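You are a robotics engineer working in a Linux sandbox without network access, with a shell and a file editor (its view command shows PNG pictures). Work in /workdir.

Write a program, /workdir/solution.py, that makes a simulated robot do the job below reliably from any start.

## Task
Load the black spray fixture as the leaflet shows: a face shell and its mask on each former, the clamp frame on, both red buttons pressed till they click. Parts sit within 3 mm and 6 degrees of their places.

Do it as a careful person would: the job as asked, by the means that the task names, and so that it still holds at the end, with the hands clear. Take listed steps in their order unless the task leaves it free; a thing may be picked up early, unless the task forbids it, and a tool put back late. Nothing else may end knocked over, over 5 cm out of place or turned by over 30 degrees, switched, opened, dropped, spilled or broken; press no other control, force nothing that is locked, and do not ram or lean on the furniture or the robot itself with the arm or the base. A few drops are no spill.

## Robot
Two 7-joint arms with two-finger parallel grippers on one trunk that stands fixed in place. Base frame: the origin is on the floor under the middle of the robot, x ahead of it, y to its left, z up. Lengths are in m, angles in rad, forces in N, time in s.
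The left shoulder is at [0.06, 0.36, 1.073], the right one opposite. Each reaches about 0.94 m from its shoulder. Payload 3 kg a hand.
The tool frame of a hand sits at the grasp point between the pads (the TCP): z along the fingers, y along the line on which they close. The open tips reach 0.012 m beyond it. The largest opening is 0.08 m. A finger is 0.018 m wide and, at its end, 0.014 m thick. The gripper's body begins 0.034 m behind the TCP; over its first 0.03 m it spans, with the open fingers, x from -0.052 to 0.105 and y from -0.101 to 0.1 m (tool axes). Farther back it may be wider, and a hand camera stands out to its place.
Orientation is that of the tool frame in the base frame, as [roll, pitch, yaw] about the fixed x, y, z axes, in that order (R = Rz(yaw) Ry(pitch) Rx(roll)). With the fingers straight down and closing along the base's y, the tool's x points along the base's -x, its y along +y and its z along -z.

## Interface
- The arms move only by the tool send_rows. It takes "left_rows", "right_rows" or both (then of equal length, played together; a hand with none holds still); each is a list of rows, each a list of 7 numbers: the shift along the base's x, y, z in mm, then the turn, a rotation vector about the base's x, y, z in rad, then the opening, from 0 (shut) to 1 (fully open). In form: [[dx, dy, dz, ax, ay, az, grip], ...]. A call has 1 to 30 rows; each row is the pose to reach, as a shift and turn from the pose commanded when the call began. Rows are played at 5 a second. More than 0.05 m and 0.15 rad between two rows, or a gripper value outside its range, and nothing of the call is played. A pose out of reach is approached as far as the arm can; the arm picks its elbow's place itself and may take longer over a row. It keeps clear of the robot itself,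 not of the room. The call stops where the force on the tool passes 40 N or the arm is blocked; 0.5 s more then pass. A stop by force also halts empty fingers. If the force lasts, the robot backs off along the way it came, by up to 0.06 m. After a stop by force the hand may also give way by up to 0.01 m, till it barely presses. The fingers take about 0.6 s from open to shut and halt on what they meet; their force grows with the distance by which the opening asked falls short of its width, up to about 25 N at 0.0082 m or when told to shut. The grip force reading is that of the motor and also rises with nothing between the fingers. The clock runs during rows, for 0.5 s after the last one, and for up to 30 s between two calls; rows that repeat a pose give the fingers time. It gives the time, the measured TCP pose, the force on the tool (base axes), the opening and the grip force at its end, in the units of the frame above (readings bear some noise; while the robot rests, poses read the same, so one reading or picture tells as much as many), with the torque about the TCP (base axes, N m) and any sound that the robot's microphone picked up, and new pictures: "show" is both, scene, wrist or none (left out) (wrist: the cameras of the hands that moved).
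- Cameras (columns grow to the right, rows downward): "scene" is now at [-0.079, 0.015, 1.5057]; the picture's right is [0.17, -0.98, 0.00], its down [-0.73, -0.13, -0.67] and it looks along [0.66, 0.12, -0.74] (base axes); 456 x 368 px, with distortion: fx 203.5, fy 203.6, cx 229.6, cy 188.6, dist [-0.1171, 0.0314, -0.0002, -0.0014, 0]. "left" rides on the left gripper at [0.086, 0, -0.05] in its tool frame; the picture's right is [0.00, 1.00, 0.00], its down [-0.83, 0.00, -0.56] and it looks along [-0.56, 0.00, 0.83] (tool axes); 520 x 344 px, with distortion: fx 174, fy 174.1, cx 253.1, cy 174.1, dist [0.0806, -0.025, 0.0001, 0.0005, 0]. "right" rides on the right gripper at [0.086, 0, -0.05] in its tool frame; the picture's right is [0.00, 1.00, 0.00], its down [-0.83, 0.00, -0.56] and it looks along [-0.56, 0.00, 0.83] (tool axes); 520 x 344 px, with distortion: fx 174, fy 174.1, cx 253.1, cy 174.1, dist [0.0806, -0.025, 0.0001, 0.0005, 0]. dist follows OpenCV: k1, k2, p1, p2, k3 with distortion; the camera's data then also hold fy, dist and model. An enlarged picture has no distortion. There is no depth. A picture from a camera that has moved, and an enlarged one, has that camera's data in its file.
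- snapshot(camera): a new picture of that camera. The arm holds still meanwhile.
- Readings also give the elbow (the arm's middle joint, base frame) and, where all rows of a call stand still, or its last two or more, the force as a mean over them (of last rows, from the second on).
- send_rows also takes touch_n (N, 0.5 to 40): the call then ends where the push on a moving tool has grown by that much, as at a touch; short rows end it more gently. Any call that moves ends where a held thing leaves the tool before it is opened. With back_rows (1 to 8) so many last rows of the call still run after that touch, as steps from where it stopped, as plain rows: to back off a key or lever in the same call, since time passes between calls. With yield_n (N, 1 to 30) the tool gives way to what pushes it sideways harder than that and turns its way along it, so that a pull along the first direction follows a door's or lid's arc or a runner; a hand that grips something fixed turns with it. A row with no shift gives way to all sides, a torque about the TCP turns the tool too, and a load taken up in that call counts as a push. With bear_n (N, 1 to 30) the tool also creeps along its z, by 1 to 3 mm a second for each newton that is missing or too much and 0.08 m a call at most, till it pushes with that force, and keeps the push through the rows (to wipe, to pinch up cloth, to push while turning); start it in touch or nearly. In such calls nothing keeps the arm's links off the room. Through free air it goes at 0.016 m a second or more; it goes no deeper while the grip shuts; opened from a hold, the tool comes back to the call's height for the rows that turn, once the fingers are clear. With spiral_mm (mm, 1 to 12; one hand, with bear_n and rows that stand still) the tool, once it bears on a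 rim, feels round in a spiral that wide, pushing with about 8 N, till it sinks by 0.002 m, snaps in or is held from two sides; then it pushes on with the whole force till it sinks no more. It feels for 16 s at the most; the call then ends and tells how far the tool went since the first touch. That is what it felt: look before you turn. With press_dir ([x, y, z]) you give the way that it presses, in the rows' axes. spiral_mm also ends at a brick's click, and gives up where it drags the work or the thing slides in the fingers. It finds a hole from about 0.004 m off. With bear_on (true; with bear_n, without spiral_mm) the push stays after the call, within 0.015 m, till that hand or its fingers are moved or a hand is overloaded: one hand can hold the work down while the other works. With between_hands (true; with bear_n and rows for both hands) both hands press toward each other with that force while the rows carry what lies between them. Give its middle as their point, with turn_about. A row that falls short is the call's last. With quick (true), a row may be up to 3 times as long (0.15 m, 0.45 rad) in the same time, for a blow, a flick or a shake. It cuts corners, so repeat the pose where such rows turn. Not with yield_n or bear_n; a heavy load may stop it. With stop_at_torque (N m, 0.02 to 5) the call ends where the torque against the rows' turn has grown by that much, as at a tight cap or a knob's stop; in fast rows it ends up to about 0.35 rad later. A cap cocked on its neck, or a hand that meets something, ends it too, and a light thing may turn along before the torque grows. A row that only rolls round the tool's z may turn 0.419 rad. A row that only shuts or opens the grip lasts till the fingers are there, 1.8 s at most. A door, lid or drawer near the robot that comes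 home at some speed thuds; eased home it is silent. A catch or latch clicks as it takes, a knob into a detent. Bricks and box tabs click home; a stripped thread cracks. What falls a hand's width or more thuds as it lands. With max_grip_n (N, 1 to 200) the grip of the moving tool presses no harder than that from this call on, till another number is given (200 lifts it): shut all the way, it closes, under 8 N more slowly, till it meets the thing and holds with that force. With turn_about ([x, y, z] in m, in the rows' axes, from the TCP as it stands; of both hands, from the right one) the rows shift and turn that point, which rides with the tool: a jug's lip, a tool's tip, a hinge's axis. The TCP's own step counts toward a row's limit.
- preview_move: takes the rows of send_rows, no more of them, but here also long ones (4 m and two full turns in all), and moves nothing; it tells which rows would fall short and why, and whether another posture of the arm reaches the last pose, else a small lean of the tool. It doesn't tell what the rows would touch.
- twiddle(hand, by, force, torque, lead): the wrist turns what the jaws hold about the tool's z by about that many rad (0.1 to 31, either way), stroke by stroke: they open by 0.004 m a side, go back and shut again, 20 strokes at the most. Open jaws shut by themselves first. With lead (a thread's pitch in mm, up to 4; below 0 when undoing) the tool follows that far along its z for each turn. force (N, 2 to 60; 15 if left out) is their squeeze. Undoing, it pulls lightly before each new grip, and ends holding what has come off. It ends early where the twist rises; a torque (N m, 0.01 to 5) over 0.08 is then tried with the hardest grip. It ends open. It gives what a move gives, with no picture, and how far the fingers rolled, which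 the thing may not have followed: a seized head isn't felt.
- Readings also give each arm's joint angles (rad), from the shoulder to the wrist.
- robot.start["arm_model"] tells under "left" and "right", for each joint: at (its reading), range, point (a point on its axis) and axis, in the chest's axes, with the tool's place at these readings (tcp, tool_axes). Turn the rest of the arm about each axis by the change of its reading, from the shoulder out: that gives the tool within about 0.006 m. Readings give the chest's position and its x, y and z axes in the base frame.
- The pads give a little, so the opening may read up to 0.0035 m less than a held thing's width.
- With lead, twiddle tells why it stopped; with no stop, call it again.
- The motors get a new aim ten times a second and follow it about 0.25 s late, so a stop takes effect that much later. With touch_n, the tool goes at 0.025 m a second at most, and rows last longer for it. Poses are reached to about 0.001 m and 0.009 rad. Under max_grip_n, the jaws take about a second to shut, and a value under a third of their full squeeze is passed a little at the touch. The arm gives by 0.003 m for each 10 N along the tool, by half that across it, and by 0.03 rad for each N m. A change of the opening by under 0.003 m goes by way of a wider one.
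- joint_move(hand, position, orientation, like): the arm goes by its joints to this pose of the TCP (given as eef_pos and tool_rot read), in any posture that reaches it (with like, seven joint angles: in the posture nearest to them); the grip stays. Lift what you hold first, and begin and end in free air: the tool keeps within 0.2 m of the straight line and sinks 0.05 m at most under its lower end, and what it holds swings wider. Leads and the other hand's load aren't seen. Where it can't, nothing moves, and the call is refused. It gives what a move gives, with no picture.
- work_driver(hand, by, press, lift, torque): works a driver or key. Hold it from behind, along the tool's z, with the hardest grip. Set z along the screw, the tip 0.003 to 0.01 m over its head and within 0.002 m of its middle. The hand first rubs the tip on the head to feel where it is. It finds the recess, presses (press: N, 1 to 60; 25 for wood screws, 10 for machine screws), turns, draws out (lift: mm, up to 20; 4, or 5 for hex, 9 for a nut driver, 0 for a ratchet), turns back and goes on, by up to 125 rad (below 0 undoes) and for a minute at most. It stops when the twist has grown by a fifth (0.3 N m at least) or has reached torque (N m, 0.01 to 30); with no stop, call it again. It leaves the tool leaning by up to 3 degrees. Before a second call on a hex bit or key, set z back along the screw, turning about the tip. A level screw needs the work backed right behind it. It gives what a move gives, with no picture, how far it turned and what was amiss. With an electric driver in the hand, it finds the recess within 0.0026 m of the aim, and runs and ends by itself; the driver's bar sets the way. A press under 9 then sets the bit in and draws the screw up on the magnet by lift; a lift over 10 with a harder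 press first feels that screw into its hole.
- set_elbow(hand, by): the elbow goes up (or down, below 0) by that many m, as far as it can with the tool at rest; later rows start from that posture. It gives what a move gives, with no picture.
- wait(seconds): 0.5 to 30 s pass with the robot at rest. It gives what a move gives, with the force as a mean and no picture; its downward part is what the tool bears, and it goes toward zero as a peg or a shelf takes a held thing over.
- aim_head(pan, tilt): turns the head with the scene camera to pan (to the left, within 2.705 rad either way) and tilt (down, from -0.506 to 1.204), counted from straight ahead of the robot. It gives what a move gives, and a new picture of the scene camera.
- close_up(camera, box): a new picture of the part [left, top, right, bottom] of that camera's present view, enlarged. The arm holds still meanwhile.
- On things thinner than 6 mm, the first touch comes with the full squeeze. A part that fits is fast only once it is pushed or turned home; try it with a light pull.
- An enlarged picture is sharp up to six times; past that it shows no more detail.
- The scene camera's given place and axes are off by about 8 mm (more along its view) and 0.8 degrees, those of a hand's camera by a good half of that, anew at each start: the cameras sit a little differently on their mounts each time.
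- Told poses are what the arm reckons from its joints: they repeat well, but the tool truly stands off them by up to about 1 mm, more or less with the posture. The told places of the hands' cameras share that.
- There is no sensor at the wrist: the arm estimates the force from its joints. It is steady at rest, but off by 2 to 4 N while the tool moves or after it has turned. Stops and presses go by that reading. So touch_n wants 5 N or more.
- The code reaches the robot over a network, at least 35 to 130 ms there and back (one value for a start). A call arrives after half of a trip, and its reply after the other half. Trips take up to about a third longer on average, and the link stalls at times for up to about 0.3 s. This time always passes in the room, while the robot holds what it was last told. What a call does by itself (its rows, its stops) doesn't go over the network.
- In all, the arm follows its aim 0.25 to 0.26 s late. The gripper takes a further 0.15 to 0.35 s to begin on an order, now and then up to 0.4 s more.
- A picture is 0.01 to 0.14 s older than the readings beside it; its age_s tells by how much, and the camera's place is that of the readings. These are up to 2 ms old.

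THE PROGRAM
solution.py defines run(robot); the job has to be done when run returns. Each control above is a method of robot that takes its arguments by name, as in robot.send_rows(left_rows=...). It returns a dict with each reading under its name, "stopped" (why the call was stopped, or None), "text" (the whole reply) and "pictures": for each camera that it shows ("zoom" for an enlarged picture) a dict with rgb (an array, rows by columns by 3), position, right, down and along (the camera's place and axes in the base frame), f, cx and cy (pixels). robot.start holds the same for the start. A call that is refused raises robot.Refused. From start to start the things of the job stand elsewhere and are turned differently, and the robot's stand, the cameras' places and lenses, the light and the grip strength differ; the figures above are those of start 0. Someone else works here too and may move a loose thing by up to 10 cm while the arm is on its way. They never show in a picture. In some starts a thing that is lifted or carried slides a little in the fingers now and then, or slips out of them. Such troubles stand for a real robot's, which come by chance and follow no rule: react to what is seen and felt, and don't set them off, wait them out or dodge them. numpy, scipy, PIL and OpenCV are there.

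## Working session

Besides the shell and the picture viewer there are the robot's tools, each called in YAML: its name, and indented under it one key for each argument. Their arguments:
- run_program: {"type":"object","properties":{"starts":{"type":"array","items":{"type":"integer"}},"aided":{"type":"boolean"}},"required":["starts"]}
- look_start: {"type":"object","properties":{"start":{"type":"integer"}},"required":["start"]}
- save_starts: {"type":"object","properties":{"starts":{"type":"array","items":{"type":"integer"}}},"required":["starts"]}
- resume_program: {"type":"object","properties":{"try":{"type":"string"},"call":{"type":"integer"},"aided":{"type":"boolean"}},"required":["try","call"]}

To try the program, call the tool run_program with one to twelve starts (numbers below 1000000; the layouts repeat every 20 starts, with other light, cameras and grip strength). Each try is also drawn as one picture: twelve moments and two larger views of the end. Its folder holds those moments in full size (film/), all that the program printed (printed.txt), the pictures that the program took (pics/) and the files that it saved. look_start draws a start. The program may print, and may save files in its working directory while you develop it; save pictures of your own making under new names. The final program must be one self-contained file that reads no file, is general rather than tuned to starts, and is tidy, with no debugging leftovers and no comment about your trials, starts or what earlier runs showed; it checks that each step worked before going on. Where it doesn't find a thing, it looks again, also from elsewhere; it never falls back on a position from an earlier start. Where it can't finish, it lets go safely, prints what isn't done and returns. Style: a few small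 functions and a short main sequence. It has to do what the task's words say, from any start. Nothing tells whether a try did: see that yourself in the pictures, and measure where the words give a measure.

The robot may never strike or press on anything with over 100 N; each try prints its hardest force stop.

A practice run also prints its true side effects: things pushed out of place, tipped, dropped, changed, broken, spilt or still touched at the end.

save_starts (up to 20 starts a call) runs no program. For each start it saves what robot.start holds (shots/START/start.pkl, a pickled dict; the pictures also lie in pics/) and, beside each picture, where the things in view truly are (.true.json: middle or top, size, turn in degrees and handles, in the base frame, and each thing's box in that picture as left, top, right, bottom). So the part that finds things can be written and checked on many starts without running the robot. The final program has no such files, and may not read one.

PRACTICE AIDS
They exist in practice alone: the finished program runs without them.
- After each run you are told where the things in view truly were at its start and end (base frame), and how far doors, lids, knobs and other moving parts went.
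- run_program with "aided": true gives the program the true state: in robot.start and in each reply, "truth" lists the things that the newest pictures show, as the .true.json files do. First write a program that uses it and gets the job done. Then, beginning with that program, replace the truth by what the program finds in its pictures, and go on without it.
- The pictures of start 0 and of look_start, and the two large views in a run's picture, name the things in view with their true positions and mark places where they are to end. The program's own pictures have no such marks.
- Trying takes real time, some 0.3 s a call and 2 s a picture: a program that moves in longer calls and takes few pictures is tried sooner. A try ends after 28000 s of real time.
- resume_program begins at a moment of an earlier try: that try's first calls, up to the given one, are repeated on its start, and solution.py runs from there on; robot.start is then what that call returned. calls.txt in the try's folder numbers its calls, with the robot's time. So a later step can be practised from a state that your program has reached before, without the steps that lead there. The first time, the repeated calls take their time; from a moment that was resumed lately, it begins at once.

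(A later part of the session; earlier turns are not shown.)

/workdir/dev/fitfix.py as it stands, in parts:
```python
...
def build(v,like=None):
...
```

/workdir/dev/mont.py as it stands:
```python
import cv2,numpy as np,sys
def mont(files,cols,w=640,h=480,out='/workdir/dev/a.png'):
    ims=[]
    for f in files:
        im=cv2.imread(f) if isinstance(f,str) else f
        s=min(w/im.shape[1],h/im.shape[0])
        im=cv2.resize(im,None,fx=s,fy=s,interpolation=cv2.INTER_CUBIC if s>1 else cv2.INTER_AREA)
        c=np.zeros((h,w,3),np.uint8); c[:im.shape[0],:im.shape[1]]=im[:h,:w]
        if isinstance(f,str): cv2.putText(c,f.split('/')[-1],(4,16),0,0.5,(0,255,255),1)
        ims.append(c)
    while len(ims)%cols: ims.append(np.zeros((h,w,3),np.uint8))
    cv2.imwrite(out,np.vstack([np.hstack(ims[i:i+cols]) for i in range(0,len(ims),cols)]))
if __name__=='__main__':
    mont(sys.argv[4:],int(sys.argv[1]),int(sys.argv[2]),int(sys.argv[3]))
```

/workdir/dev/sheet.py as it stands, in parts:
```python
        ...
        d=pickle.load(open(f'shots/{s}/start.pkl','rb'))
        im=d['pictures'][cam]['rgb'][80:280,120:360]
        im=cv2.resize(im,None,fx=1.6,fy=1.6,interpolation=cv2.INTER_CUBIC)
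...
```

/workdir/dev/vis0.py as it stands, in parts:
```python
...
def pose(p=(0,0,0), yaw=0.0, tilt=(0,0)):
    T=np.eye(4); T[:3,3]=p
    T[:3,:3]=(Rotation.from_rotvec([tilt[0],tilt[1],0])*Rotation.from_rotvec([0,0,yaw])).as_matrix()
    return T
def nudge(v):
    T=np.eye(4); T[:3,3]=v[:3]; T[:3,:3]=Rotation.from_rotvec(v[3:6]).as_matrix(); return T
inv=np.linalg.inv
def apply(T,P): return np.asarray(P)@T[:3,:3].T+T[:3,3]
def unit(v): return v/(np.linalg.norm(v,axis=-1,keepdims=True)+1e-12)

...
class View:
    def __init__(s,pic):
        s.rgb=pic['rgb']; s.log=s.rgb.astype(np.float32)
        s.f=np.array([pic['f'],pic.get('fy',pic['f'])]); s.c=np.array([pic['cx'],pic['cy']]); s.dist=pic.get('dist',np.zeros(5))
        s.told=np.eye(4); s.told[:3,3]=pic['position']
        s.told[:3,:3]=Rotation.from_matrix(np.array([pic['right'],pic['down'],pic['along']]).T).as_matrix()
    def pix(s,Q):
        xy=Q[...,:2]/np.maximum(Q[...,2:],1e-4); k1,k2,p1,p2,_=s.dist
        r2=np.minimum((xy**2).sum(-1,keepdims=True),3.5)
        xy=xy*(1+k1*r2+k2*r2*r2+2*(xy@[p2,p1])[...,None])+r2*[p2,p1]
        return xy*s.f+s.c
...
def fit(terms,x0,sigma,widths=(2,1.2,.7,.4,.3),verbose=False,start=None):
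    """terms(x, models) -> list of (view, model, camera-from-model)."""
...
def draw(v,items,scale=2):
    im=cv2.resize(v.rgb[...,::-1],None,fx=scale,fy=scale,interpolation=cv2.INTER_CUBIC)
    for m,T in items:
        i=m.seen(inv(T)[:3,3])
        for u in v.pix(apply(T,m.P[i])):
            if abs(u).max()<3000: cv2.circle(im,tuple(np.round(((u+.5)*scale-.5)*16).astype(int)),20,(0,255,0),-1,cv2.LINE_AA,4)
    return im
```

```bash
cd /workdir; cat runs/005*/printed.txt | head -30| cut -c1-220; ls runs/005*/pics | grep png; cd runs/005*/pics; python3 ../../../dev/mont.py 3 600 490 $(ls *.png | tail -6)
```

```text
[-0.075, -0.874, -0.321, 2.653, -0.251, 1.344, -0.229] [-0.124, -0.935, -0.073, 2.716, -0.061, 1.36, -0.154]
lim [0.591 0.001 0.871] [-0.114  0.091 -0.081] [0.771, 0.541, -0.19, 1.861, 0.147, 0.754, 2.07] [0.237, 0.2088, 1.302] [-2.2  0.9  0.2] None
elbow [0.59  0.    0.871] [-0.229  0.092 -0.138] [1.361, 0.764, -0.869, 1.819, 0.735, 0.915, 1.719] [0.1751, 0.121, 1.2639] [-1.4 -0.4 -0.5] None
x+.3 [0.59  0.    0.871] [-0.114  0.091 -0.138] [1.361, 0.764, -0.867, 1.819, 0.733, 0.915, 1.721] [0.1751, 0.121, 1.2639] [-1.1 -0.1 -0.3] None
x+.3 [0.591 0.    0.871] [-0.114  0.091 -0.138] [1.36, 0.766, -0.867, 1.817, 0.733, 0.915, 1.721] [0.1751, 0.121, 1.2639] [-2.   0.2  0.5] None
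x+.3 [0.591 0.    0.871] [-0.114  0.091 -0.138] [1.36, 0.766, -0.867, 1.817, 0.733, 0.915, 1.721] [0.1751, 0.121, 1.2639] [-1.9  0.2  0.6] None
x+.3 [0.592 0.    0.871] [-0.114  0.091 -0.138] [1.358, 0.768, -0.866, 1.813, 0.733, 0.916, 1.721] [0.1759, 0.121, 1.263] [-2.2  0.9  1. ] None
x+.3 [0.592 0.    0.871] [-0.114  0.091 -0.138] [1.358, 0.766, -0.866, 1.813, 0.733, 0.916, 1.721] [0.1759, 0.121, 1.263] [-2.1  0.8  0.9] None
still [0.592 0.    0.871] [-0.114  0.091 -0.138] [1.358, 0.768, -0.866, 1.813, 0.733, 0.916, 1.721] [0.1759, 0.121, 1.263] [-2.1  0.9  0.8] None
still [0.592 0.    0.871] [-0.114  0.091 -0.138] [1.358, 0.766, -0.866, 1.813, 0.733, 0.916, 1.721] [0.1759, 0.121, 1.263] [-2.   0.7  0.9] None
still [0.592 0.    0.871] [-0.114  0.091 -0.138] [1.358, 0.768, -0.866, 1.813, 0.733, 0.916, 1.721] [0.1759, 0.121, 1.263] [-2.2  0.6  0.9] None
y-.3 [0.592 0.    0.871] [-0.114  0.091 -0.138] [1.358, 0.766, -0.866, 1.813, 0.733, 0.916, 1.721] [0.1759, 0.121, 1.263] [-2.2  0.6  1.1] None
y-.3 [ 0.592 -0.     0.871] [-0.114  0.091 -0.138] [1.356, 0.768, -0.866, 1.812, 0.733, 0.918, 1.723] [0.1759, 0.121, 1.263] [-1.9  0.5  1.7] None
y-.3 [ 0.592 -0.     0.871] [-0.114  0.091 -0.138] [1.356, 0.768, -0.866, 1.812, 0.733, 0.918, 1.723] [0.1759, 0.121, 1.263] [-2.1  0.7  1.4] None
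y-.3 [ 0.592 -0.     0.871] [-0.114  0.091 -0.138] [1.356, 0.768, -0.866, 1.812, 0.733, 0.918, 1.723] [0.1759, 0.121, 1.263] [-1.8  0.8  1.5] None
y-.3 [ 0.592 -0.     0.871] [-0.114  0.091 -0.138] [1.356, 0.768, -0.866, 1.812, 0.733, 0.918, 1.723] [0.1759, 0.121, 1.263] [-1.7  0.5  1.3] None
yaw.17 [ 0.592 -0.     0.871] [-0.114  0.091 -0.138] [1.356, 0.768, -0.866, 1.812, 0.733, 0.918, 1.723] [0.1759, 0.121, 1.263] [-1.8  0.2  1.2] None
yaw.17 [ 0.592 -0.001  0.871] [-0.115  0.091  0.378] [1.358, 0.77, -0.866, 1.81, 0.733, 0.92, 1.731] [0.1759, 0.121, 1.263] [-2.5 -0.1  0.7] None
yaw.17 [ 0.592 -0.001  0.871] [-0.115  0.091  0.378] [1.358, 0.77, -0.866, 1.81, 0.733, 0.92, 1.731] [0.1759, 0.121, 1.263] [-2.3 -0.3  0.7] None
yaw.17 [ 0.592 -0.001  0.871] [-0.115  0.091  0.378] [1.358, 0.77, -0.866, 1.81, 0.733, 0.92, 1.731] [0.1759, 0.121, 1.263] [-2.5 -0.4  0.7] None
yaw.17 [ 0.592 -0.001  0.871] [-0.115  0.091  0.836] [1.358, 0.77, -0.867, 1.81, 0.735, 0.92, 1.74] [0.1759, 0.121, 1.263] [-1.9 -0.4  1.2] None
roll.17 [ 0.592 -0.001  0.871] [-0.115  0.091  0.836] [1.358, 0.77, -0.867, 1.81, 0.735, 0.92, 1.74] [0.1759, 0.121, 1.263] [-1.8 -0.3  1.1] None
roll.17 [ 0.592 -0.001  0.871] [0.4   0.208 0.837] [1.36, 0.775, -0.869, 1.805, 0.728, 0.927, 1.747] [0.1759, 0.1201, 1.2619] [-2.1  0.4  0.4] None
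roll.17 [ 0.592 -0.001  0.871] [0.4   0.208 0.837] [1.36, 0.775, -0.869, 1.805, 0.728, 0.927, 1.747] [0.1759, 0.1201, 1.2619] [-2.1  0.2  0.7] None
z-5 [ 0.592 -0.001  0.866] [0.4   0.208 0.837] [1.354, 0.782, -0.862, 1.803, 0.733, 0.918, 1.744] [0.1769, 0.1189, 1.259] [-2.6 -1.3  0. ] None
z-5 [ 0.592 -0.001  0.861] [0.4   0.094 0.836] [1.349, 0.789, -0.853, 1.803, 0.738, 0.911, 1.742] [0.1781, 0.118, 1.2568] [-2.4 -0.4  0.3] None
z-5 [ 0.592 -0.002  0.856] [0.4   0.208 0.837] [1.344, 0.798, -0.846, 1.801, 0.745, 0.904, 1.738] [0.18, 0.116, 1.2551] [-0.9  1.8  0.5] None
z-5 [ 0.592 -0.002  0.851] [0.4   0.208 0.837] [1.339, 0.805, -0.838, 1.801, 0.75, 0.897, 1.735] [0.1809, 0.115, 1.2519] [-1.3  0.   0.3] None
back [0.5  0.36 0.87] [ 0.114 -0.091 -0.138] [1.368, 0.321, -1.283, 2.571, 0.604, 0.557, 1.138] [0.1619, 0.257, 1.3652] [-2.2  0.9 -0.1] None
elbow up [0.5   0.36  0.871] [ 0.171 -0.206 -0.138] [0.89, 0.11, -0.86, 2.601, 0.176, 0.473, 1.442] [0.164, 0.3309, 1.3809] [-1.4 -0.7 -0.5] None
000_left.png
000_right.png
000_scene.png
005_scene.png
006_zoom.png
007_zoom.png
008_zoom.png
009_zoom.png
010_zoom.png
```

View /workdir/dev/a.png

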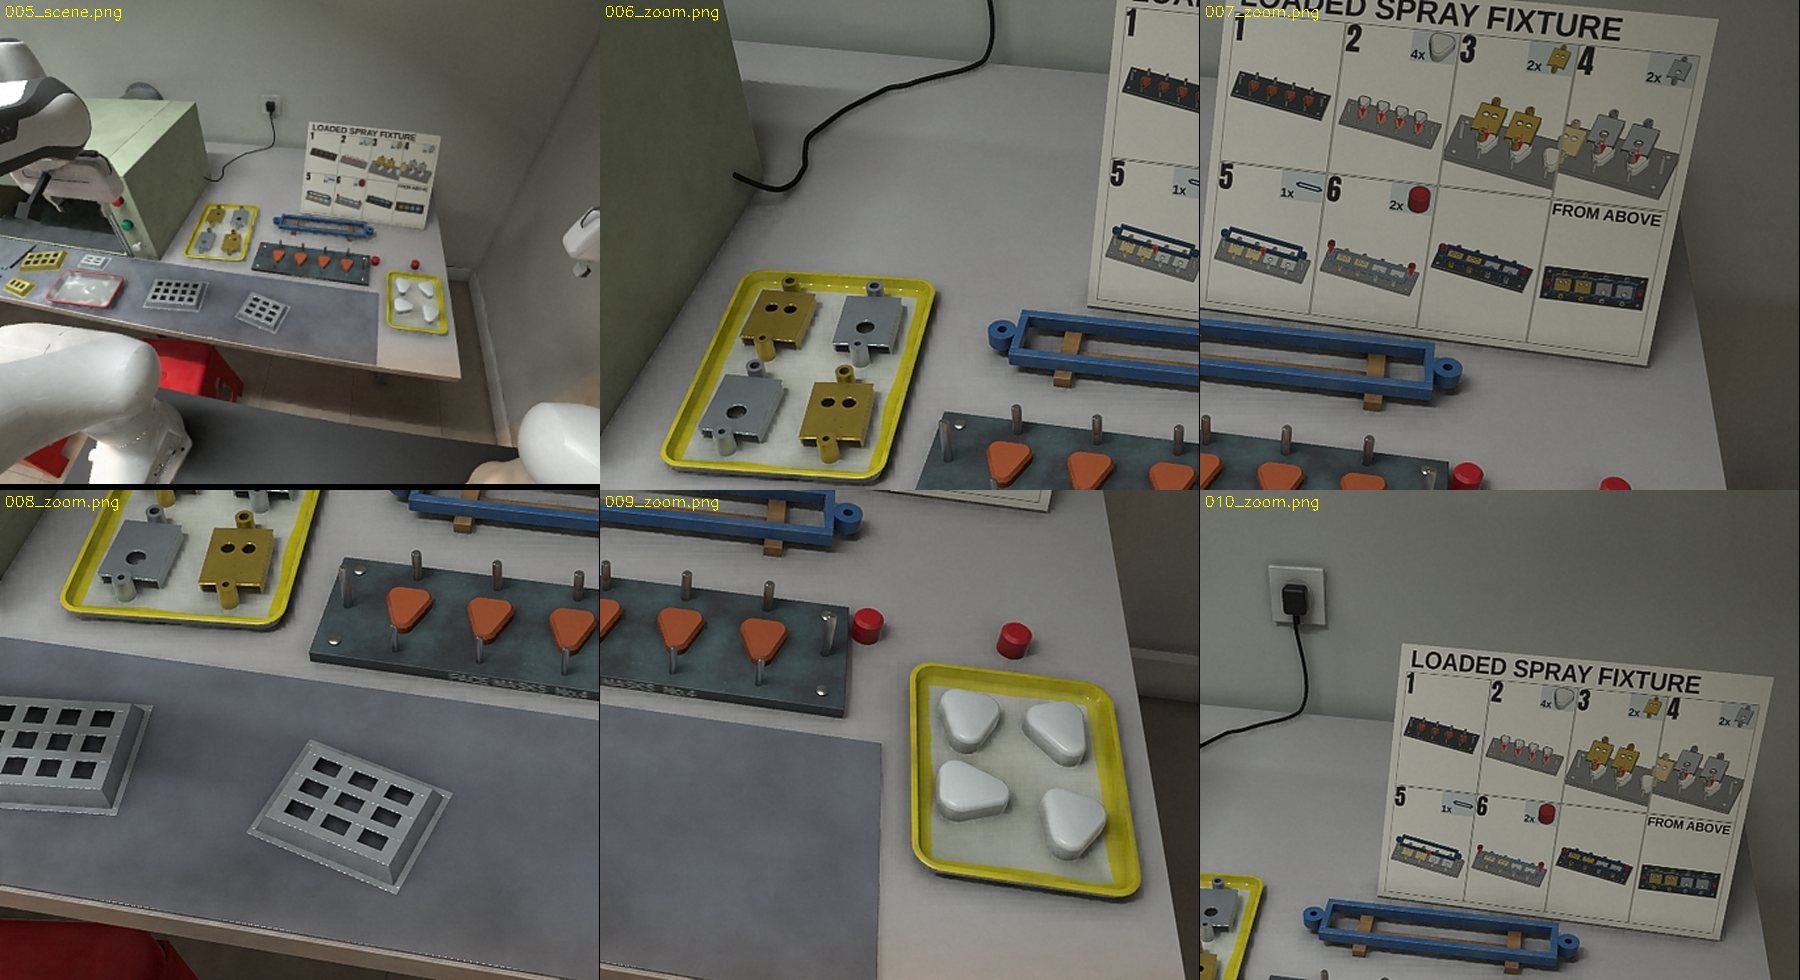

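```bash
cd /workdir; tail -6 runs/005*/calls.txt | cut -c1-250; cd dev; cat > leaf.py <<'E'
from vis0 import *; import json, fitfix
from mont import mont
def load(f):
    d=json.load(open(f+'.json')); d={k:np.array(v) if isinstance(v,list) else v for k,v in d.items()}; d['rgb']=cv2.imread(f+'.png')[...,::-1].copy(); return d
vs=[View(load('../runs/005_start17/pics/%03d_zoom'%i)) for i in (6,7,8,9,10)]
M=fitfix.build([55,169.6,12,9.5,11.5,9.7,13.4,10.2,3.75,2.5,68,41,41,4.1,2.7,30,30,1.2,2,152,4,45,1.3,1.7])
F=pose((.59,.1,.762))
x,sd,s=fit(lambda x,b:[(v,M,inv(v.told@nudge(x))@F) for v in vs[:4]],np.zeros(6),[.008]*3+[.014]*3,(12,12,8,8,5,5,3,2,1,1,.7))
print(x*1000,s)
def back(v,uv,z):
    T=v.told@nudge(x); d=T[:3,:3]@np.r_[(np.array(uv)-v.c)/v.f,1]; return T[:3,3]+d*(z-T[2,3])/d[2]
k=456/600
for n,uv,z in [('TL',(203,154),1.015),('TR',(573,187),1.015),('BR',(520,449),.75),('BL',(178,405),.75)]: print(n,back(vs[4],np.array(uv)*k,z))
print('booth',back(vs[0],np.array((163,195))*k,.75),back(vs[0],np.array((2,428))*k,.75))
v=View(load('../runs/005_start17/pics/005_scene'))
BL=back(vs[4],np.array((178,405))*k,.75);BR=back(vs[4],np.array((520,449))*k,.75);TL=back(vs[4],np.array((203,154))*k,1.015)
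u=unit(BR-BL); w=TL-BL; w=unit(w-u*(w@u)); print(u,w)
A,B=np.meshgrid(np.arange(-.02,.44,.0005),np.arange(.32,-.02,-.0005)); P=BL+A[...,None]*u+B[...,None]*w
uv=vs[4].pix(apply(inv(vs[4].told@nudge(x)),P)).astype(np.float32)
cv2.imwrite('a.png',np.hstack([cv2.remap(vs[4].rgb,uv[...,0],uv[...,1],cv2.INTER_CUBIC)[...,::-1],draw(vs[2],[(M,inv(vs[2].told@nudge(x))@F)])[:680]]))
E
python3 leaf.py
```

```text
38 39.9 s send_rows
39 42.7 s send_rows
40 44.1 s set_elbow
41 45.7 s send_rows
42 46.8 s send_rows
43 47.7 s send_rows
[  1.75   2.77  17.     5.3  -16.5  -18.52] 0.714816208565319
TL [0.97 0.17 1.01]
TR [ 0.96 -0.25  1.01]
BR [ 0.81 -0.25  0.75]
BL [0.82 0.18 0.75]
booth [0.94 0.55 0.75] [0.58 0.56 0.75]
[-0.02 -1.    0.  ] [ 0.48 -0.01  0.88]
```

View /workdir/dev/a.png

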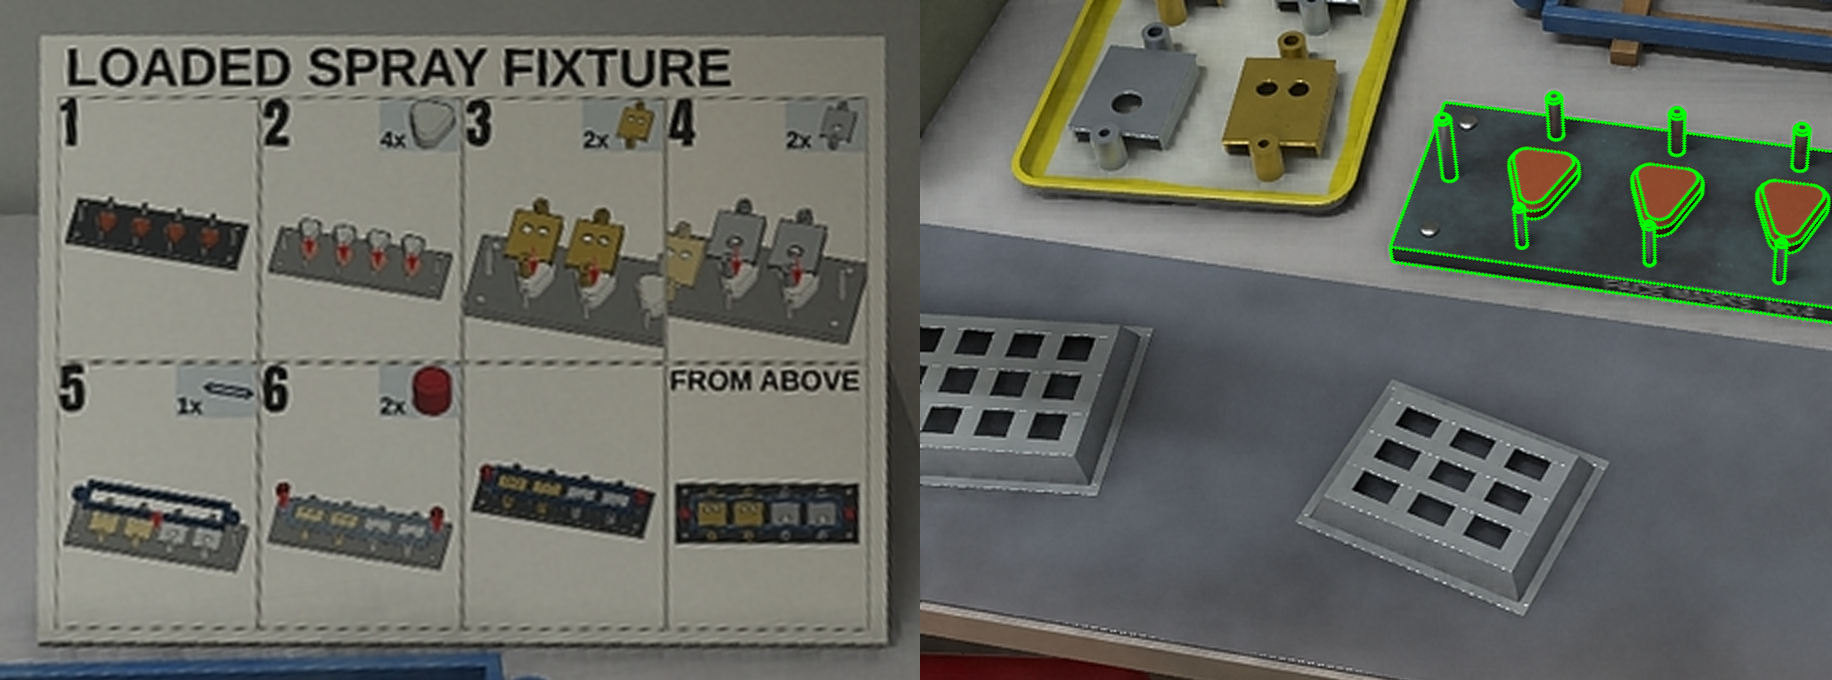

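```bash
mkdir -p /workdir/dev/src; cd /workdir/dev/src; cat > a_shapes.py <<'E'
"""Load the spray fixture: face shells, masks, clamp frame and the two red buttons.

Things are found by fitting the edges of their shapes to pictures. A held part and the
fixture are measured in the same picture, so camera and arm errors cancel when it is seated.

Frames: z is up in all of them. The fixture's origin is the middle of its plate's top, with x
toward the formers' brows and y along the row. A seated part has the fixture's axes and its
origin at its foot. A hand's origin is the TCP, with y along the jaws and the camera at -x.
"""
from dataclasses import dataclass
from functools import lru_cache

import cv2
import numpy as np
from numpy.linalg import inv, norm
from scipy.ndimage import gaussian_filter1d
from scipy.spatial import ConvexHull
from scipy.spatial.transform import Rotation

MM = 0.001


class Trouble(Exception):
    """A step did not work."""


# ---------------------------------------------------------------- poses

def pose(place=(0, 0, 0), yaw=0.0, tilt=(0, 0)):
    T = np.eye(4)
    T[:3, :3] = (Rotation.from_rotvec([*tilt, 0]) * Rotation.from_rotvec([0, 0, yaw])).as_matrix()
    T[:3, 3] = place
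    return T


def nudge(v):
    """The pose for a shift v[:3] and a rotation vector v[3:]."""
    T = pose(v[:3])
    T[:3, :3] = Rotation.from_rotvec(v[3:6]).as_matrix()
    return T


def raised(T, height):
    return pose((0, 0, height)) @ T


def apply(T, points):
    return np.asarray(points) @ T[:3, :3].T + T[:3, 3]


def unit(v):
    return v / (norm(v, axis=-1, keepdims=True) + 1e-12)


def wrap(angle):
    return (angle + np.pi) % (2 * np.pi) - np.pi


def yaw_of(T):
    return np.arctan2(T[1, 0] - T[0, 1], T[0, 0] + T[1, 1])


def tilt_of(T):
    return Rotation.from_matrix((T @ pose(yaw=-yaw_of(T)))[:3, :3]).as_rotvec()[:2]


def apart(A, B):
    return norm(A[:2, 3] - B[:2, 3])


# ---------------------------------------------------------------- shapes (drawn in mm)

def circle(r, x=0, y=0):
    a = np.linspace(0, 2 * np.pi, 24, endpoint=False)
    return np.c_[x + r * np.cos(a), y + r * np.sin(a)]


def rect(xs, ys):
    (x0, x1), (y0, y1) = sorted(xs), sorted(ys)
    return np.array([[x0, y0], [x1, y0], [x1, y1], [x0, y1]], float)


def face(r, y=0):
    """The outline of formers and shells: a triangle with corners of radius r."""
    side = np.pi / 2 + CHEEK
    corners = ((11.5, 9.7, 0, side), (-13.5, 0, side, 2 * np.pi - side), (11.5, -9.7, -side, 0))
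    return np.array([(cx + r * np.cos(a), y + cy + r * np.sin(a))
                     for cx, cy, a0, a1 in corners for a in np.linspace(a0, a1, 7)])


def loft(*layers):
    """A convex solid through outlines at rising heights; a single layer is a drawn line."""
    return np.array([np.c_[outline, np.full(len(outline), z)] for outline, z in layers]) * MM


def prism(outline, z0, z1):
    return loft((outline, z0), (outline, z1))


def peg(r, x, y, height, chamfer, rise):
    return loft((circle(r, x, y), 0), (circle(r, x, y), height - rise), (circle(r - chamfer, x, y), height))


class Shape:
    """Convex solids and lines drawn on them, with sample points along all their edges."""

    def __init__(self, solids, lines=(), step=2 * MM):
        edges = []
        for number, S in enumerate([*solids, *lines]):
            after, up = np.roll(S, -1, 1), np.broadcast_to([0, 0, 1.0], S[:1].shape)
            side = unit(np.cross(after[:-1] - S[:-1] + after[1:] - S[1:], S[1:] - S[:-1]))
            faces = np.concatenate([-up, side, up])
            for group in ((S, after, faces[:-1], faces[1:]), (S[:-1], S[1:], side, np.roll(side, 1, 1))):
                edges.append(np.insert(np.concatenate(group, 2).reshape(-1, 12), 12, number, 1))
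        edges = np.vstack(edges)
        length = norm(edges[:, 3:6] - edges[:, :3], axis=1)
        count = np.ceil(length / step).astype(int).clip(1)
        along = np.concatenate([(np.arange(n) + 0.5) / n for n in count])[:, None]
        a, b, self.face1, self.face2, owner = np.split(np.repeat(edges, count, 0), [3, 6, 9, 12], 1)
        self.points, self.tangent, self.owner = a + along * (b - a), unit(b - a), owner[:, 0]
        self.length = np.repeat(length / count, count)
        self.sharp = (self.face1 * self.face2).sum(1) < 0.86
        self.corners = np.vstack([S.reshape(-1, 3) for S in solids])
        self.hulls = [np.unique(ConvexHull(S.reshape(-1, 3)).equations.round(6), axis=0) for S in solids]

    def hides(self, eye, points, owner=-1):
        """Which points lie behind one of the solids (other than their owner), seen from the eye."""
        hidden = np.zeros(len(points), bool)
        for number, H in enumerate(self.hulls):
            start, end = (p @ H[:, :3].T + H[:, 3] + 0.1 * MM for p in (eye, points))
            cross = start / (start - end + 1e-15)
            enter = np.where(start > end, cross, 0).max(1).clip(0)
            leave = np.where(start <= end, cross, 1).min(1).clip(None, 1)
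            hidden |= (enter < leave) & (owner != number)
        return hidden

    def seen(self, eye):
        """The samples on creases and on the silhouette that the eye sees."""
        front1, front2 = ((f * (eye - self.points)).sum(1) > 0 for f in (self.face1, self.face2))
        i = np.flatnonzero((front1 != front2) | (front1 & self.sharp))
        return i[~self.hides(eye, self.points[i], self.owner[i])]

    def gap(self, points):
        """How far the nearest of these points is outside the solids, at least."""
        beyond = np.maximum(points - self.corners.max(0), self.corners.min(0) - points).max(1)
        near = points[beyond < 30 * MM]
        return min((near @ H[:, :3].T + H[:, 3]).max(1).min() for H in self.hulls) if len(near) else beyond.min()


CHEEK = np.arctan2(9.7, 25)            # slant of a shell's sides
FORMERS = (102, 34, -34, -102)         # y of the formers, from the left
POSTS = (152, -152)
BOTH = (1, -1)

FIXTURE = Shape(
    [prism(rect((-54.8, 54.8), (-169.6, 169.6)), -12, 0)]
    + [loft((face(9.5, y), 0), (face(9.5, y), 6.4), (face(7, y), 10.2)) for y in FORMERS]
    + [peg(r, x, y, 30, 1.2, 2.5) for y in FORMERS for r, x in ((4.1, 41), (2.7, -41))]
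    + [peg(4, 0, y, 45, 1.3, 1.7) for y in POSTS])
BOOTH = Shape([prism(rect((0, 420), (0, 500)), 0, 310)], step=8 * MM)
LEAFLET = Shape(
    [loft((rect((0, 193), (-210, 210)), 0), (rect((144, 147), (-210, 210)), 265))],
    [np.array([[(0.48 * v - 1, y, 0.88 * v) for v, y in rect(vs, (y0, y0 + 100))]]) * MM
     for vs in ((6, 139), (139, 271)) for y0 in (-200, -100, 0, 100)], step=8 * MM)


@lru_cache(None)
def hand_shape(opening_mm):
    """Fingers, gripper body, camera and wrist."""
    half, solids = opening_mm / 2, []
    for s in BOTH:
        tip, knee, root = (rect((-w, w), (s * (half + a), s * (half + b)))
                           for w, a, b in ((9, 0, 14.5), (10, 8, 15), (10.5, 12, 26.5)))
        solids += [prism(tip, -12, 7), loft((knee, 7), (root, 26)), prism(root, 26, 36)]
    solids += [loft((rect((-20, 20), (-101, 101)), 34), (rect((-32, 32), (-103, 103)), 125)),
               prism(rect((27, 52), (-17, 17)), 44, 90), prism(circle(52), 125, 300)]
    return Shape(solids, step=3 * MM)


CAMERA_BOX = Shape([prism(rect((-107, -68), (-16, 16)), 34, 75)], step=4 * MM)


def mask_shape(holes):
    solids = [prism(rect((-33.9, 33.9), (-26.1, 26.1)), 13.6, 14.8)]
    solids += [prism(rect((-30, 30), (s * 24.8, s * 26.3)), 2.5, 13.6) for s in BOTH]
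    solids += [prism(circle(8, s * 41), 0, 22) for s in BOTH]
    bores = [loft((circle(4.3, 41), 22)), loft((circle(2.9, -41), 22))]
    return Shape(solids, bores + [loft((hole, 14.8)) for hole in holes])


def grasps(spots, width, flaw=0.0):
    """Hand poses on a part at (x, y, z, yaw), each both ways round, with the width between the jaws."""
    return [(pose(np.array(at) * MM, yaw + flip), width * MM, flaw) for *at, yaw in spots for flip in (0, np.pi)]


@dataclass(eq=False)
class Kind:
    name: str
    shape: Shape
    grasps: list
    symmetry: int      # turns about z that leave it the same
    lies_at: float     # usual height of its foot over the bench when loose
    seat: float        # height of its foot over the fixture's plate when seated
    stroke: float      # way from meeting its pins, former or posts down to the seat


MASK_GRASPS = (grasps([(0, s * 19.5, 19, np.pi / 2) for s in BOTH], 68)
               + grasps([(0, 0, 17, 0)], 52.6, 0.5))
SHELL = Kind(
    "face shell",
    Shape([prism(face(12.4), 0, 13.2),
           loft((face(12.4), 13.2), (face(11.6), 15.3), (face(10.2), 16.5), (face(8), 17))]),
    grasps([(6.4, -s * 2, 16, s * CHEEK) for s in BOTH], 43) + grasps([(-1, 0, 16, np.pi / 2)], 50, 0.5),
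    1, 4 * MM, 0, 10 * MM)
EYE_MASK = Kind("brass eye mask", mask_shape([circle(5.9, 9, s * 9) for s in BOTH]), MASK_GRASPS,
                1, 4 * MM, 3 * MM, 27 * MM)
MOUTH_MASK = Kind("steel mouth mask", mask_shape([circle(8.5, -10)]), MASK_GRASPS,
                  1, 4 * MM, 3 * MM, 27 * MM)
FRAME = Kind(
    "clamp frame",
    Shape([prism(rect((s * 22.6, s * 31), (-139.7, 139.7)), 0, 14) for s in BOTH]
          + [prism(rect((-22.6, 22.6), (s * 132, s * 139.7)), 0, 14) for s in BOTH]
          + [prism(circle(13, 0, y), 0, 14) for y in POSTS],
          [loft((circle(4.35, 0, y), 14)) for y in POSTS]),
    grasps([(0, y, 15, np.pi / 2) for y in (0, 10, -10)], 62)
    + grasps([(s * 26.8, y, 15, np.pi / 2) for s in BOTH for y in (0, 10, -10)], 8.4, 0.5),
    2, 12 * MM, 18 * MM, 27 * MM)
BUTTON = Kind("red button", Shape([peg(12, 0, 0, 22, 3, 3)]),
              grasps([(0, 0, 17, k * np.pi / 8) for k in range(8)], 24),
              16, 0, 32 * MM, 13 * MM)

# What the leaflet shows, in its order: each part with the y of its place on the fixture.
STEPS = ([(SHELL, y) for y in FORMERS] + [(EYE_MASK, y) for y in FORMERS[:2]]
         + [(MOUTH_MASK, y) for y in FORMERS[2:]] + [(FRAME, 0)] + [(BUTTON, y) for y in POSTS])

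E
cat > b_vision.py <<'E'

# ---------------------------------------------------------------- seeing

class View:
    """A picture with its camera's corrected pose, and the (shape, camera from shape) in the way."""

    def __init__(self, picture, correction=np.eye(4), blockers=()):
        self.rgb = picture["rgb"].astype(np.float32)
        self.size = np.array(self.rgb.shape[1::-1])
        self.f, self.centre = picture["f"], np.array([picture["cx"], picture["cy"]])
        self.dist = picture.get("dist", (0, 0))[:2]
        self.told = pose(picture["position"])
        axes = np.array([picture[k] for k in ("right", "down", "along")]).T
        self.told[:3, :3] = Rotation.from_matrix(axes).as_matrix()
        self.pose, self.blockers = self.told @ correction, list(blockers)

    def pixels(self, points):
        """Where points given in the camera's frame show."""
        xy = points[..., :2] / np.maximum(points[..., 2:], 1e-4)
        r2 = np.minimum((xy ** 2).sum(-1, keepdims=True), 3.5)
        return xy * (1 + self.dist[0] * r2 + self.dist[1] * r2 ** 2) * self.f + self.centre

    def project(self, shape, T, most, others=()):
        """Evenly spread visible edge samples of a shape at T (camera from shape): index, pixel, direction."""
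        i = shape.seen(inv(T)[:3, 3])
        uv = self.pixels(apply(T, shape.points[i]))
        i = i[((uv > 3) & (uv < self.size - 4)).all(1)]
        run = np.cumsum(shape.length[i])
        if len(i):
            i = i[np.searchsorted(run, np.linspace(0, run[-1], min(most, len(i)), endpoint=False))]
        for other, where in [*self.blockers, *((s, inv(self.pose) @ w) for s, w in others)]:
            i = i[~other.hides(inv(where)[:3, 3], apply(inv(where) @ T, shape.points[i]))]
        uv = self.pixels(apply(T, shape.points[i]))
        return i, uv, unit(self.pixels(apply(T, shape.points[i] + 0.1 * MM * shape.tangent[i])) - uv)


def sample(image, uv, interpolation=cv2.INTER_LINEAR):
    flat = uv.reshape(len(uv), -1, 2).astype(np.float32)
    return cv2.remap(image, flat, None, interpolation).reshape(*uv.shape[:-1], -1)


def edge_field(view, blur):
    """Per pixel the edge's direction as (cos, sin) of twice its angle, of length 1 where it is clear."""
    smooth = cv2.GaussianBlur(view.rgb, (0, 0), blur)
    gx, gy = (cv2.Sobel(smooth, cv2.CV_32F, k, 1 - k) * blur / 8 for k in (1, 0))
    faint = (0.015 * (smooth.mean(2) + 12)) ** 2
    field = np.dstack([(gy * gy - gx * gx).sum(2), (-2 * gx * gy).sum(2)])
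    return field / ((gx * gx + gy * gy).sum(2) + faint)[..., None]


def search(view, shape, around, span, step, yaws, keep=1):
    """The poses within span (x, y) of a pose where the shape's edges best match an enlarged picture."""
    T = inv(view.pose) @ around
    field = edge_field(view, max(0.8, 0.5 * step * view.f / T[2, 3]))
    grid = np.stack(np.meshgrid(*(np.arange(-s, s + step, step) for s in span), 0), -1)[:, :, 0]
    shifts = (grid.reshape(-1, 1, 3) @ T[:3, :3].T).astype(np.float32)
    scores = np.zeros((len(yaws), len(shifts)))
    for score, yaw in zip(scores, yaws):
        i, _, (*direction,) = view.project(shape, T @ pose(yaw=yaw), 90)
        if len(i) > 15:
            points = apply(T @ pose(yaw=yaw), shape.points[i]).astype(np.float32) + shifts
            uv = points[..., :2] / points[..., 2:] * np.float32(view.f) + view.centre.astype(np.float32)
            dx, dy = np.array(direction).T
            wanted = np.c_[dx * dx - dy * dy, 2 * dx * dy].ravel() / len(i)
            score[:] = sample(field, uv, cv2.INTER_NEAREST).reshape(len(shifts), -1) @ wanted
    best = scores.max(0).reshape(grid.shape[:2])
    peaks = np.flatnonzero(best == cv2.dilate(best, np.ones((9, 9))))
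    peaks = peaks[np.argsort(-best.ravel()[peaks])][:keep]
    return [(best.flat[k], around @ pose(grid.reshape(-1, 3)[k], yaws[scores[:, k].argmax()])) for k in peaks]


def edges_across(view, uv, direction, reach):
    """Offsets (pixels) and strengths (0 to 1) of the edges met along each sample's normal."""
    steps, normal = np.arange(-reach - 3, reach + 4), direction[:, ::-1] * [1, -1]
    grid = (uv[:, None, None] + steps[:, None, None] * normal[:, None, None]
            + np.arange(-3, 4, 1.5)[:, None] * direction[:, None, None])
    profile = sample(view.rgb, grid.clip(0, view.size - 1)).mean(2)
    slope = norm(gaussian_filter1d(profile, 0.9, 1, order=1), axis=2)
    before, here, after = slope[:, 2:-4], slope[:, 3:-3], slope[:, 4:-2]
    offset = steps[3:-3] + np.clip(0.5 * (before - after) / (before - 2 * here + after - 1e-9), -0.5, 0.5)
    contrast = here / (profile[:, 3:-3].mean(2) + 12)
    return offset, ((here > before) & (here >= after)) * contrast ** 2 / (contrast ** 2 + 0.025 ** 2)


def fit(shape, views, placed, sigma, widths, others=()):
    """Find the x, within about sigma of 0, for which placed(x) (camera from shape, for each view)
    lays the shape on the pictures' edges. Edges count within the falling widths (mm).
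    Also gives the share of the shape's edges that were found."""
    x, prior = np.zeros(len(sigma)), np.diag(np.array(sigma) ** -2.0)
    for width in np.array(widths) * MM:
        moved, rows = [placed(x + d) for d in 1e-5 * np.eye(len(x))], []
        for k, (view, T) in enumerate(zip(views, placed(x))):
            i, uv, direction = view.project(shape, T, 600, others)
            if len(i) > 10:
                scale = apply(T, shape.points[i])[:, 2:] / view.f
                normal = direction[:, ::-1] * [1, -1] * scale
                slopes = [((view.pixels(apply(m[k], shape.points[i])) - uv) * normal).sum(1) / 1e-5 for m in moved]
                offset, strength = edges_across(view, uv, direction, int(np.clip(2.5 * width / scale.mean(), 4, 50)))
                rows.append((np.transpose(slopes), offset * scale, strength, np.maximum(width, 0.7 * scale)))
        if not rows:
            return x, 0.0
        dx = np.zeros(len(x))
        for _ in range(8):
            H, g, found = prior.copy(), -prior @ x, []
            for J, offset, strength, spread in rows:
                pull = strength * np.exp(-0.5 * ((offset - (J @ dx)[:, None]) / spread) ** 2)
                total = pull.sum(1)
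                found.append(total / (total + 0.2))
                weighted = J.T * found[-1] / (2 * spread[:, 0]) ** 2
                H, g = H + weighted @ J, g + weighted @ ((pull * offset).sum(1) / (total + 1e-9))
            dx = np.linalg.solve(H, g)
        x = x + dx
    return x, np.concatenate(found).mean()


def locate(shape, views, guess, sigma, widths=(2, 1.4, 1, 0.7, 0.5, 0.35, 0.25), others=()):
    """Refine a pose; sigma is its doubt across and along z (m) and in tilt and yaw (rad)."""
    x, found = fit(shape, views, lambda x: [inv(v.pose) @ guess @ nudge(x) for v in views],
                   np.repeat(sigma, (2, 1, 2, 1)), widths, others)
    return guess @ nudge(x), found


def zoom(robot, name, wide, points, correction, blockers=()):
    """An enlarged view of these points; wide is the camera's whole view as it stands."""
    uv = wide.pixels(apply(inv(wide.pose), points)).clip(0, wide.size)
    middle = (uv.min(0) + uv.max(0)) / 2
    half = np.clip(np.ptp(uv, axis=0) / 2 + 2, wide.size / 12, wide.size / 2)
    middle = middle.clip(half, wide.size - half)
    box = [int(v) for v in (*(middle - half), *(middle + half))]
    return View(robot.close_up(camera=name, box=box)["pictures"]["zoom"], correction, blockers)


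def patch(T, dx, dy, dz=25 * MM):
    """The corners of a box that stands on a pose."""
    return apply(T, [(s * dx, t * dy, z) for s in BOTH for t in BOTH for z in (0, dz)])

E
sed -i 's/i, _, (\*direction,) = view.project/i, _, direction = view.project/; s/dx, dy = np.array(direction).T/dx, dy = direction.T/' b_vision.py
cat > c_arm.py <<'E'

# ---------------------------------------------------------------- arms

FULL_OPENING = 0.08
WRIST_RISE, WRIST_SETBACK, ARM_REACH = 0.207, 0.088, 0.705


class Arm:
    """One arm, with its hand's measured pose (at), its commanded pose (aim) and its camera."""

    def __init__(self, robot, side):
        self.robot, self.side = robot, side
        model = robot.start["arm_model"][side]
        self.shoulder = np.add(robot.start["chest position"], model["point"][0])
        self.roll_range = np.sort(np.multiply(model["range"][6], np.sign(model["axis"][6][2])))
        self.read(robot.start)
        self.aim, self.opening = self.at, FULL_OPENING
        self.wide = View(robot.start["pictures"][side])
        self.mount, self.correction = inv(self.at) @ self.wide.told, np.eye(4)

    def read(self, reply):
        self.at = pose(reply[self.side + "_eef_pos"])
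        self.at[:3, :3] = Rotation.from_euler("xyz", reply[self.side + "_tool_rot"]).as_matrix() * [-1, 1, -1]
        self.width, self.force = reply[self.side + "_gripper_width"], np.array(reply[self.side + "_ft_force"])
        self.reply = reply

    def roll(self, T):
        """The bearing of a pose from the shoulder, and the wrist's roll that it needs."""
        dx, dy, _ = T[:3, 3] - self.shoulder
        bearing, middle = np.arctan2(dy, dx), self.roll_range.mean()
        return bearing, middle + wrap(yaw_of(T) - bearing - middle)

    def roll_margin(self, T):
        return np.ptp(self.roll_range) / 2 - abs(self.roll(T)[1] - self.roll_range.mean())

    def reaches(self, T):
        dx, dy, dz = apply(T, (0, 0, WRIST_RISE)) - self.shoulder
        return 0.24 < np.hypot(np.hypot(dx, dy) - WRIST_SETBACK, dz) < ARM_REACH and self.roll_margin(T) > -0.25

    def path(self, start, goals, step):
        """Poses at most a step apart that lead through the goals, turning the way the wrist can."""
        stops = [np.r_[T[:3, 3], sum(self.roll(T)), tilt_of(T)] for T in (start, *goals)]
        poses = []
        for a, b in zip(stops, stops[1:]):
            count = int(max(norm((b - a)[:3]) / step, norm((b - a)[3:]) / 0.13)) + 1
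            poses += [pose(v[:3], v[3], v[4:]) for v in np.linspace(a, b, count + 1)[1:]]
        return poses

    def move(self, *goals, step=0.035, **options):
        """Go through the goals; False if the move was stopped."""
        poses = self.path(self.aim, goals, step)
        for first in range(0, len(poses), 22):
            rows = [[*((T - self.aim)[:3, 3] / MM), *Rotation.from_matrix(T[:3, :3] @ self.aim[:3, :3].T).as_rotvec(),
                     self.opening / FULL_OPENING] for T in poses[first:first + 22]]
            self.read(self.robot.send_rows(**{self.side + "_rows": np.array(rows).tolist()}, **options))
            self.aim = poses[first + len(rows) - 1]
            if self.reply["stopped"] or norm((self.at - self.aim)[:3, 3]) > 6 * MM:
                self.aim = self.at
                return False
        return True

    def go(self, *goals, **options):
        if not self.move(*goals, **options):
            raise Trouble(f"the {self.side} arm was stopped ({self.reply['stopped']})")

    def jaws(self, opening):
        self.opening = min(opening, FULL_OPENING)
        self.move(self.aim)

    def look(self, points):
        """An enlarged view of these points from the hand's camera."""
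        self.wide.pose = self.at @ self.mount @ self.correction
        fingers = (hand_shape(round(self.width / MM)), inv(self.mount @ self.correction))
        return zoom(self.robot, self.side, self.wide, points, self.correction, [fingers])

E
cat > d_bench.py <<'E'

# ---------------------------------------------------------------- the bench

FIRST_LOOK = pose((0.57, 0.05, 0.762))     # the middle of the arms' common reach, at bench height


@dataclass(eq=False)
class Part:
    kind: Kind
    pose: np.ndarray
    seated: bool = False


class Bench:
    """The robot and what it knows of the things before it."""

    def __init__(self, robot):
        self.robot = robot
        self.arms = [Arm(robot, "left"), Arm(robot, "right")]
        self.head, self.head_correction = None, np.eye(4)
        self.fixture, self.furniture, self.parts = None, [], []

    def on_bench(self, x, y, height=0.0, yaw=0.0):
        """A pose beside the fixture, at a height over the bench."""
        return self.fixture @ pose((x, y, height - 12 * MM), yaw)

    def things(self, but=None):
        return [(FIXTURE, self.fixture)] + [(p.kind.shape, p.pose) for p in self.parts if p is not but]

    def seated(self, but=None):
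        return [(p.kind.shape, p.pose) for p in self.parts if p.seated and p is not but]

    def overlook(self, points):
        """An enlarged view of these points from the head."""
        self.head.pose = self.head.told @ self.head_correction
        return zoom(self.robot, "scene", self.head, points, self.head_correction)


def clearance(hand, opening, things):
    points = apply(hand, np.vstack([hand_shape(round(opening / MM)).points, CAMERA_BOX.points]))
    return min((shape.gap(apply(inv(T), points)) for shape, T in things), default=1.0)


def rest_pose(arm):
    return pose(arm.shoulder + (0.27, np.sign(arm.shoulder[1]) * 0.12, 0.05))


def travel(bench, arm, goal, height=0.0, step=0.04):
    """Go to a pose, crossing at no less than this height and clear of the booth and the leaflet."""
    height = max(height, arm.aim[2, 3], goal[2, 3])
    start, end = (raised(T, height - T[2, 3]) for T in (arm.aim, goal))
    hub = np.array([*(arm.shoulder[:2] * (1, 0.5) + (0.42, 0)), height])
    turned = [[], [pose(end[:3, 3], yaw_of(start))], [pose(start[:3, 3], yaw_of(end))],
              [pose(hub, yaw_of(start)), pose(hub, yaw_of(end))]]

    def room(via):
        poses = arm.path(start, [*via, end], 0.04)
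        if not all(map(arm.reaches, poses[:-1])):
            return -1.0
        return min(20 * MM, *(clearance(T, FULL_OPENING, bench.furniture) for T in poses))

    arm.go(start, *max(turned, key=room), end, goal, step=step)


def park(bench, *arms):
    for arm in arms:
        if norm((arm.at - rest_pose(arm))[:3, 3]) > 0.02:
            above = raised(arm.aim, max(0, bench.fixture[2, 3] + 0.12 - arm.aim[2, 3])) if bench.head else arm.aim
            travel(bench, arm, pose((0.42, np.sign(arm.shoulder[1]) * 0.27, above[2, 3])))
            arm.go(raised(arm.aim, 0.7 * (rest_pose(arm) - arm.aim)[2, 3]), rest_pose(arm), step=0.045)
            arm.read(arm.robot.set_elbow(hand=arm.side, by=0.2))


def find_fixture(bench):
    """Turn the head to the bench and find the fixture roughly."""
    for pan, tilt in ((0.1, 0.83), (0.3, 0.7), (-0.1, 0.95)):
        bench.head = View(bench.robot.aim_head(pan=pan, tilt=tilt)["pictures"]["scene"])
        view = bench.overlook(patch(FIRST_LOOK, 0.25, 0.4))
        guesses = search(view, FIXTURE, FIRST_LOOK, (0.2, 0.25), 4 * MM, np.radians(np.arange(-16, 17, 2)), 3)
        fits = [locate(FIXTURE, [view], T, (0.01, 0.02, 0.02, 0.03), (5, 4, 3, 2, 1.5, 1)) for _, T in guesses]
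        T, found = max(fits, key=lambda f: f[1])
        if found > 0.55:
            ray = T[:3, 3] - view.pose[:3, 3]
            bench.fixture = pose(T[:3, 3] + ray * (FIRST_LOOK - T)[2, 3] / ray[2], yaw_of(T))
            return
    raise Trouble("the fixture was not found")


def find_furniture(bench):
    """Find the fume booth and the leaflet, which the hands have to keep clear of."""
    bench.furniture = []
    for shape, around, span, turn in ((BOOTH, bench.on_bench(-0.05, 0.5), (0.15, 0.15), 4),
                                      (LEAFLET, bench.on_bench(0.26, -0.08), (0.14, 0.22), 24)):
        near = shape.corners[shape.corners[:, 1] < 0.25]
        view = bench.overlook(np.vstack([apply(pose(c - around[:3, 3]) @ around, near) for c in patch(around, *span, 0)]))
        guesses = search(view, shape, around, span, 5 * MM, np.radians(np.arange(-turn, turn + 1, 2)), 3)
        T, found = max((locate(shape, [view], T, (0.01, 0.001, 0.002, 0.03), (6, 4, 3, 2)) for _, T in guesses),
                       key=lambda f: f[1])
        if found < 0.3:
            raise Trouble("the booth or the leaflet was not found")
        bench.furniture.append((shape, T))


def calibrate(bench):
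    """View the fixture from several sides to find its pose and how each camera sits on its mount."""
    views, cameras = [], []
    for number, arm in enumerate(bench.arms):
        side = np.sign(arm.shoulder[1])
        for yaw, tilt in ((0, (0, 0)), (1.2 * side, (0, 0)), (0, (0, 0.4)), (0, (0.35 * side, 0)), (-1.2 * side, (0, 0))):
            middle = bench.fixture @ pose((0, 0.05 * side, 0))
            travel(bench, arm, middle @ pose((-0.02, 0, 0), yaw, tilt) @ pose((0, 0, 0.135)))
            views.append(arm.look(patch(middle, 0.07, 0.13)))
            cameras.append(number)
            if len(views) == 1:
                yaws = np.radians(np.arange(-4, 5))
                bench.fixture = search(views[0], FIXTURE, bench.fixture, (0.04, 0.04), 2 * MM, yaws)[0][1]
        park(bench, arm)
    guess, mount = bench.fixture, [5 * MM] * 3 + [0.01] * 3

    def placed(x):
        return [inv(v.told @ nudge(x[6 + 6 * k:])) @ guess @ nudge(x) for v, k in zip(views, cameras)]

    x, found = fit(FIXTURE, views, placed, [0.01] * 3 + [1e-4, 1e-4, 0.02] + 2 * mount,
                   (7, 6, 5, 4, 3, 2, 1.5, 1, 0.7, 0.5, 0.4))
    if found < 0.55:
        raise Trouble("the hand cameras do not show the fixture")
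    bench.fixture = guess @ nudge(x)
    for number, arm in enumerate(bench.arms):
        arm.correction = nudge(x[6 + 6 * number:])
    view = bench.overlook(patch(bench.fixture, 0.1, 0.21))
    rough = search(view, FIXTURE, bench.fixture, (0.05, 0.05), 3 * MM, np.radians(np.arange(-3, 4)))[0][1]
    seen, _ = locate(FIXTURE, [view], rough, (0.01, 0.02, 0.02, 0.02), (4, 3, 2, 1.5, 1, 0.7, 0.5))
    bench.head_correction = inv(view.told) @ bench.fixture @ inv(seen) @ view.pose


def turns(kind, step):
    return np.arange(0, 2 * np.pi / kind.symmetry - 1e-6, np.radians(step)) if kind is not BUTTON else [0.0]


def survey_views(bench):
    park(bench, *bench.arms)
    tiles = [bench.on_bench(x, y) for x in (-0.14, 0.17) for y in (-0.29, 0.01, 0.31)]
    return [(T, bench.overlook(patch(T, 0.2, 0.21))) for T in tiles]

E
cat > ../build.sh <<'E'
#!/bin/bash
# build.sh [tail]: core (+ a development tail) -> solution.py
cd /workdir/dev; cat src/[a-z]_*.py > core.py
if [ -n "$1" ]; then cat core.py "$1" > ../solution.py; else cp core.py ../solution.py; fi
python3 -m py_compile ../solution.py
E
chmod +x ../build.sh; cat > ../t_survey.py <<'E'

def run(robot):
    import time, pickle
    np.set_printoptions(precision=4,suppress=True,linewidth=150)
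    t=time.time()
    b=Bench(robot); park(b,*b.arms); find_fixture(b); print(b.fixture[:3,3],yaw_of(b.fixture),time.time()-t)
    calibrate(b); print(b.fixture[:3,3],yaw_of(b.fixture),time.time()-t)
    for c in [a.correction for a in b.arms]+[b.head_correction]: print(c[:3,3]*1000,Rotation.from_matrix(c[:3,:3]).as_rotvec()*1000)
    find_furniture(b); print([(T[:3,3],yaw_of(T)) for s,T in b.furniture])
    vs=survey_views(b)
    pickle.dump(dict(F=b.fixture,furn=[T for s,T in b.furniture],views=[(T,v.__dict__) for T,v in vs]),open('survey.pkl','wb'))
    print(time.time()-t)
E
../build.sh t_survey.py
```

```text
(no output)
```

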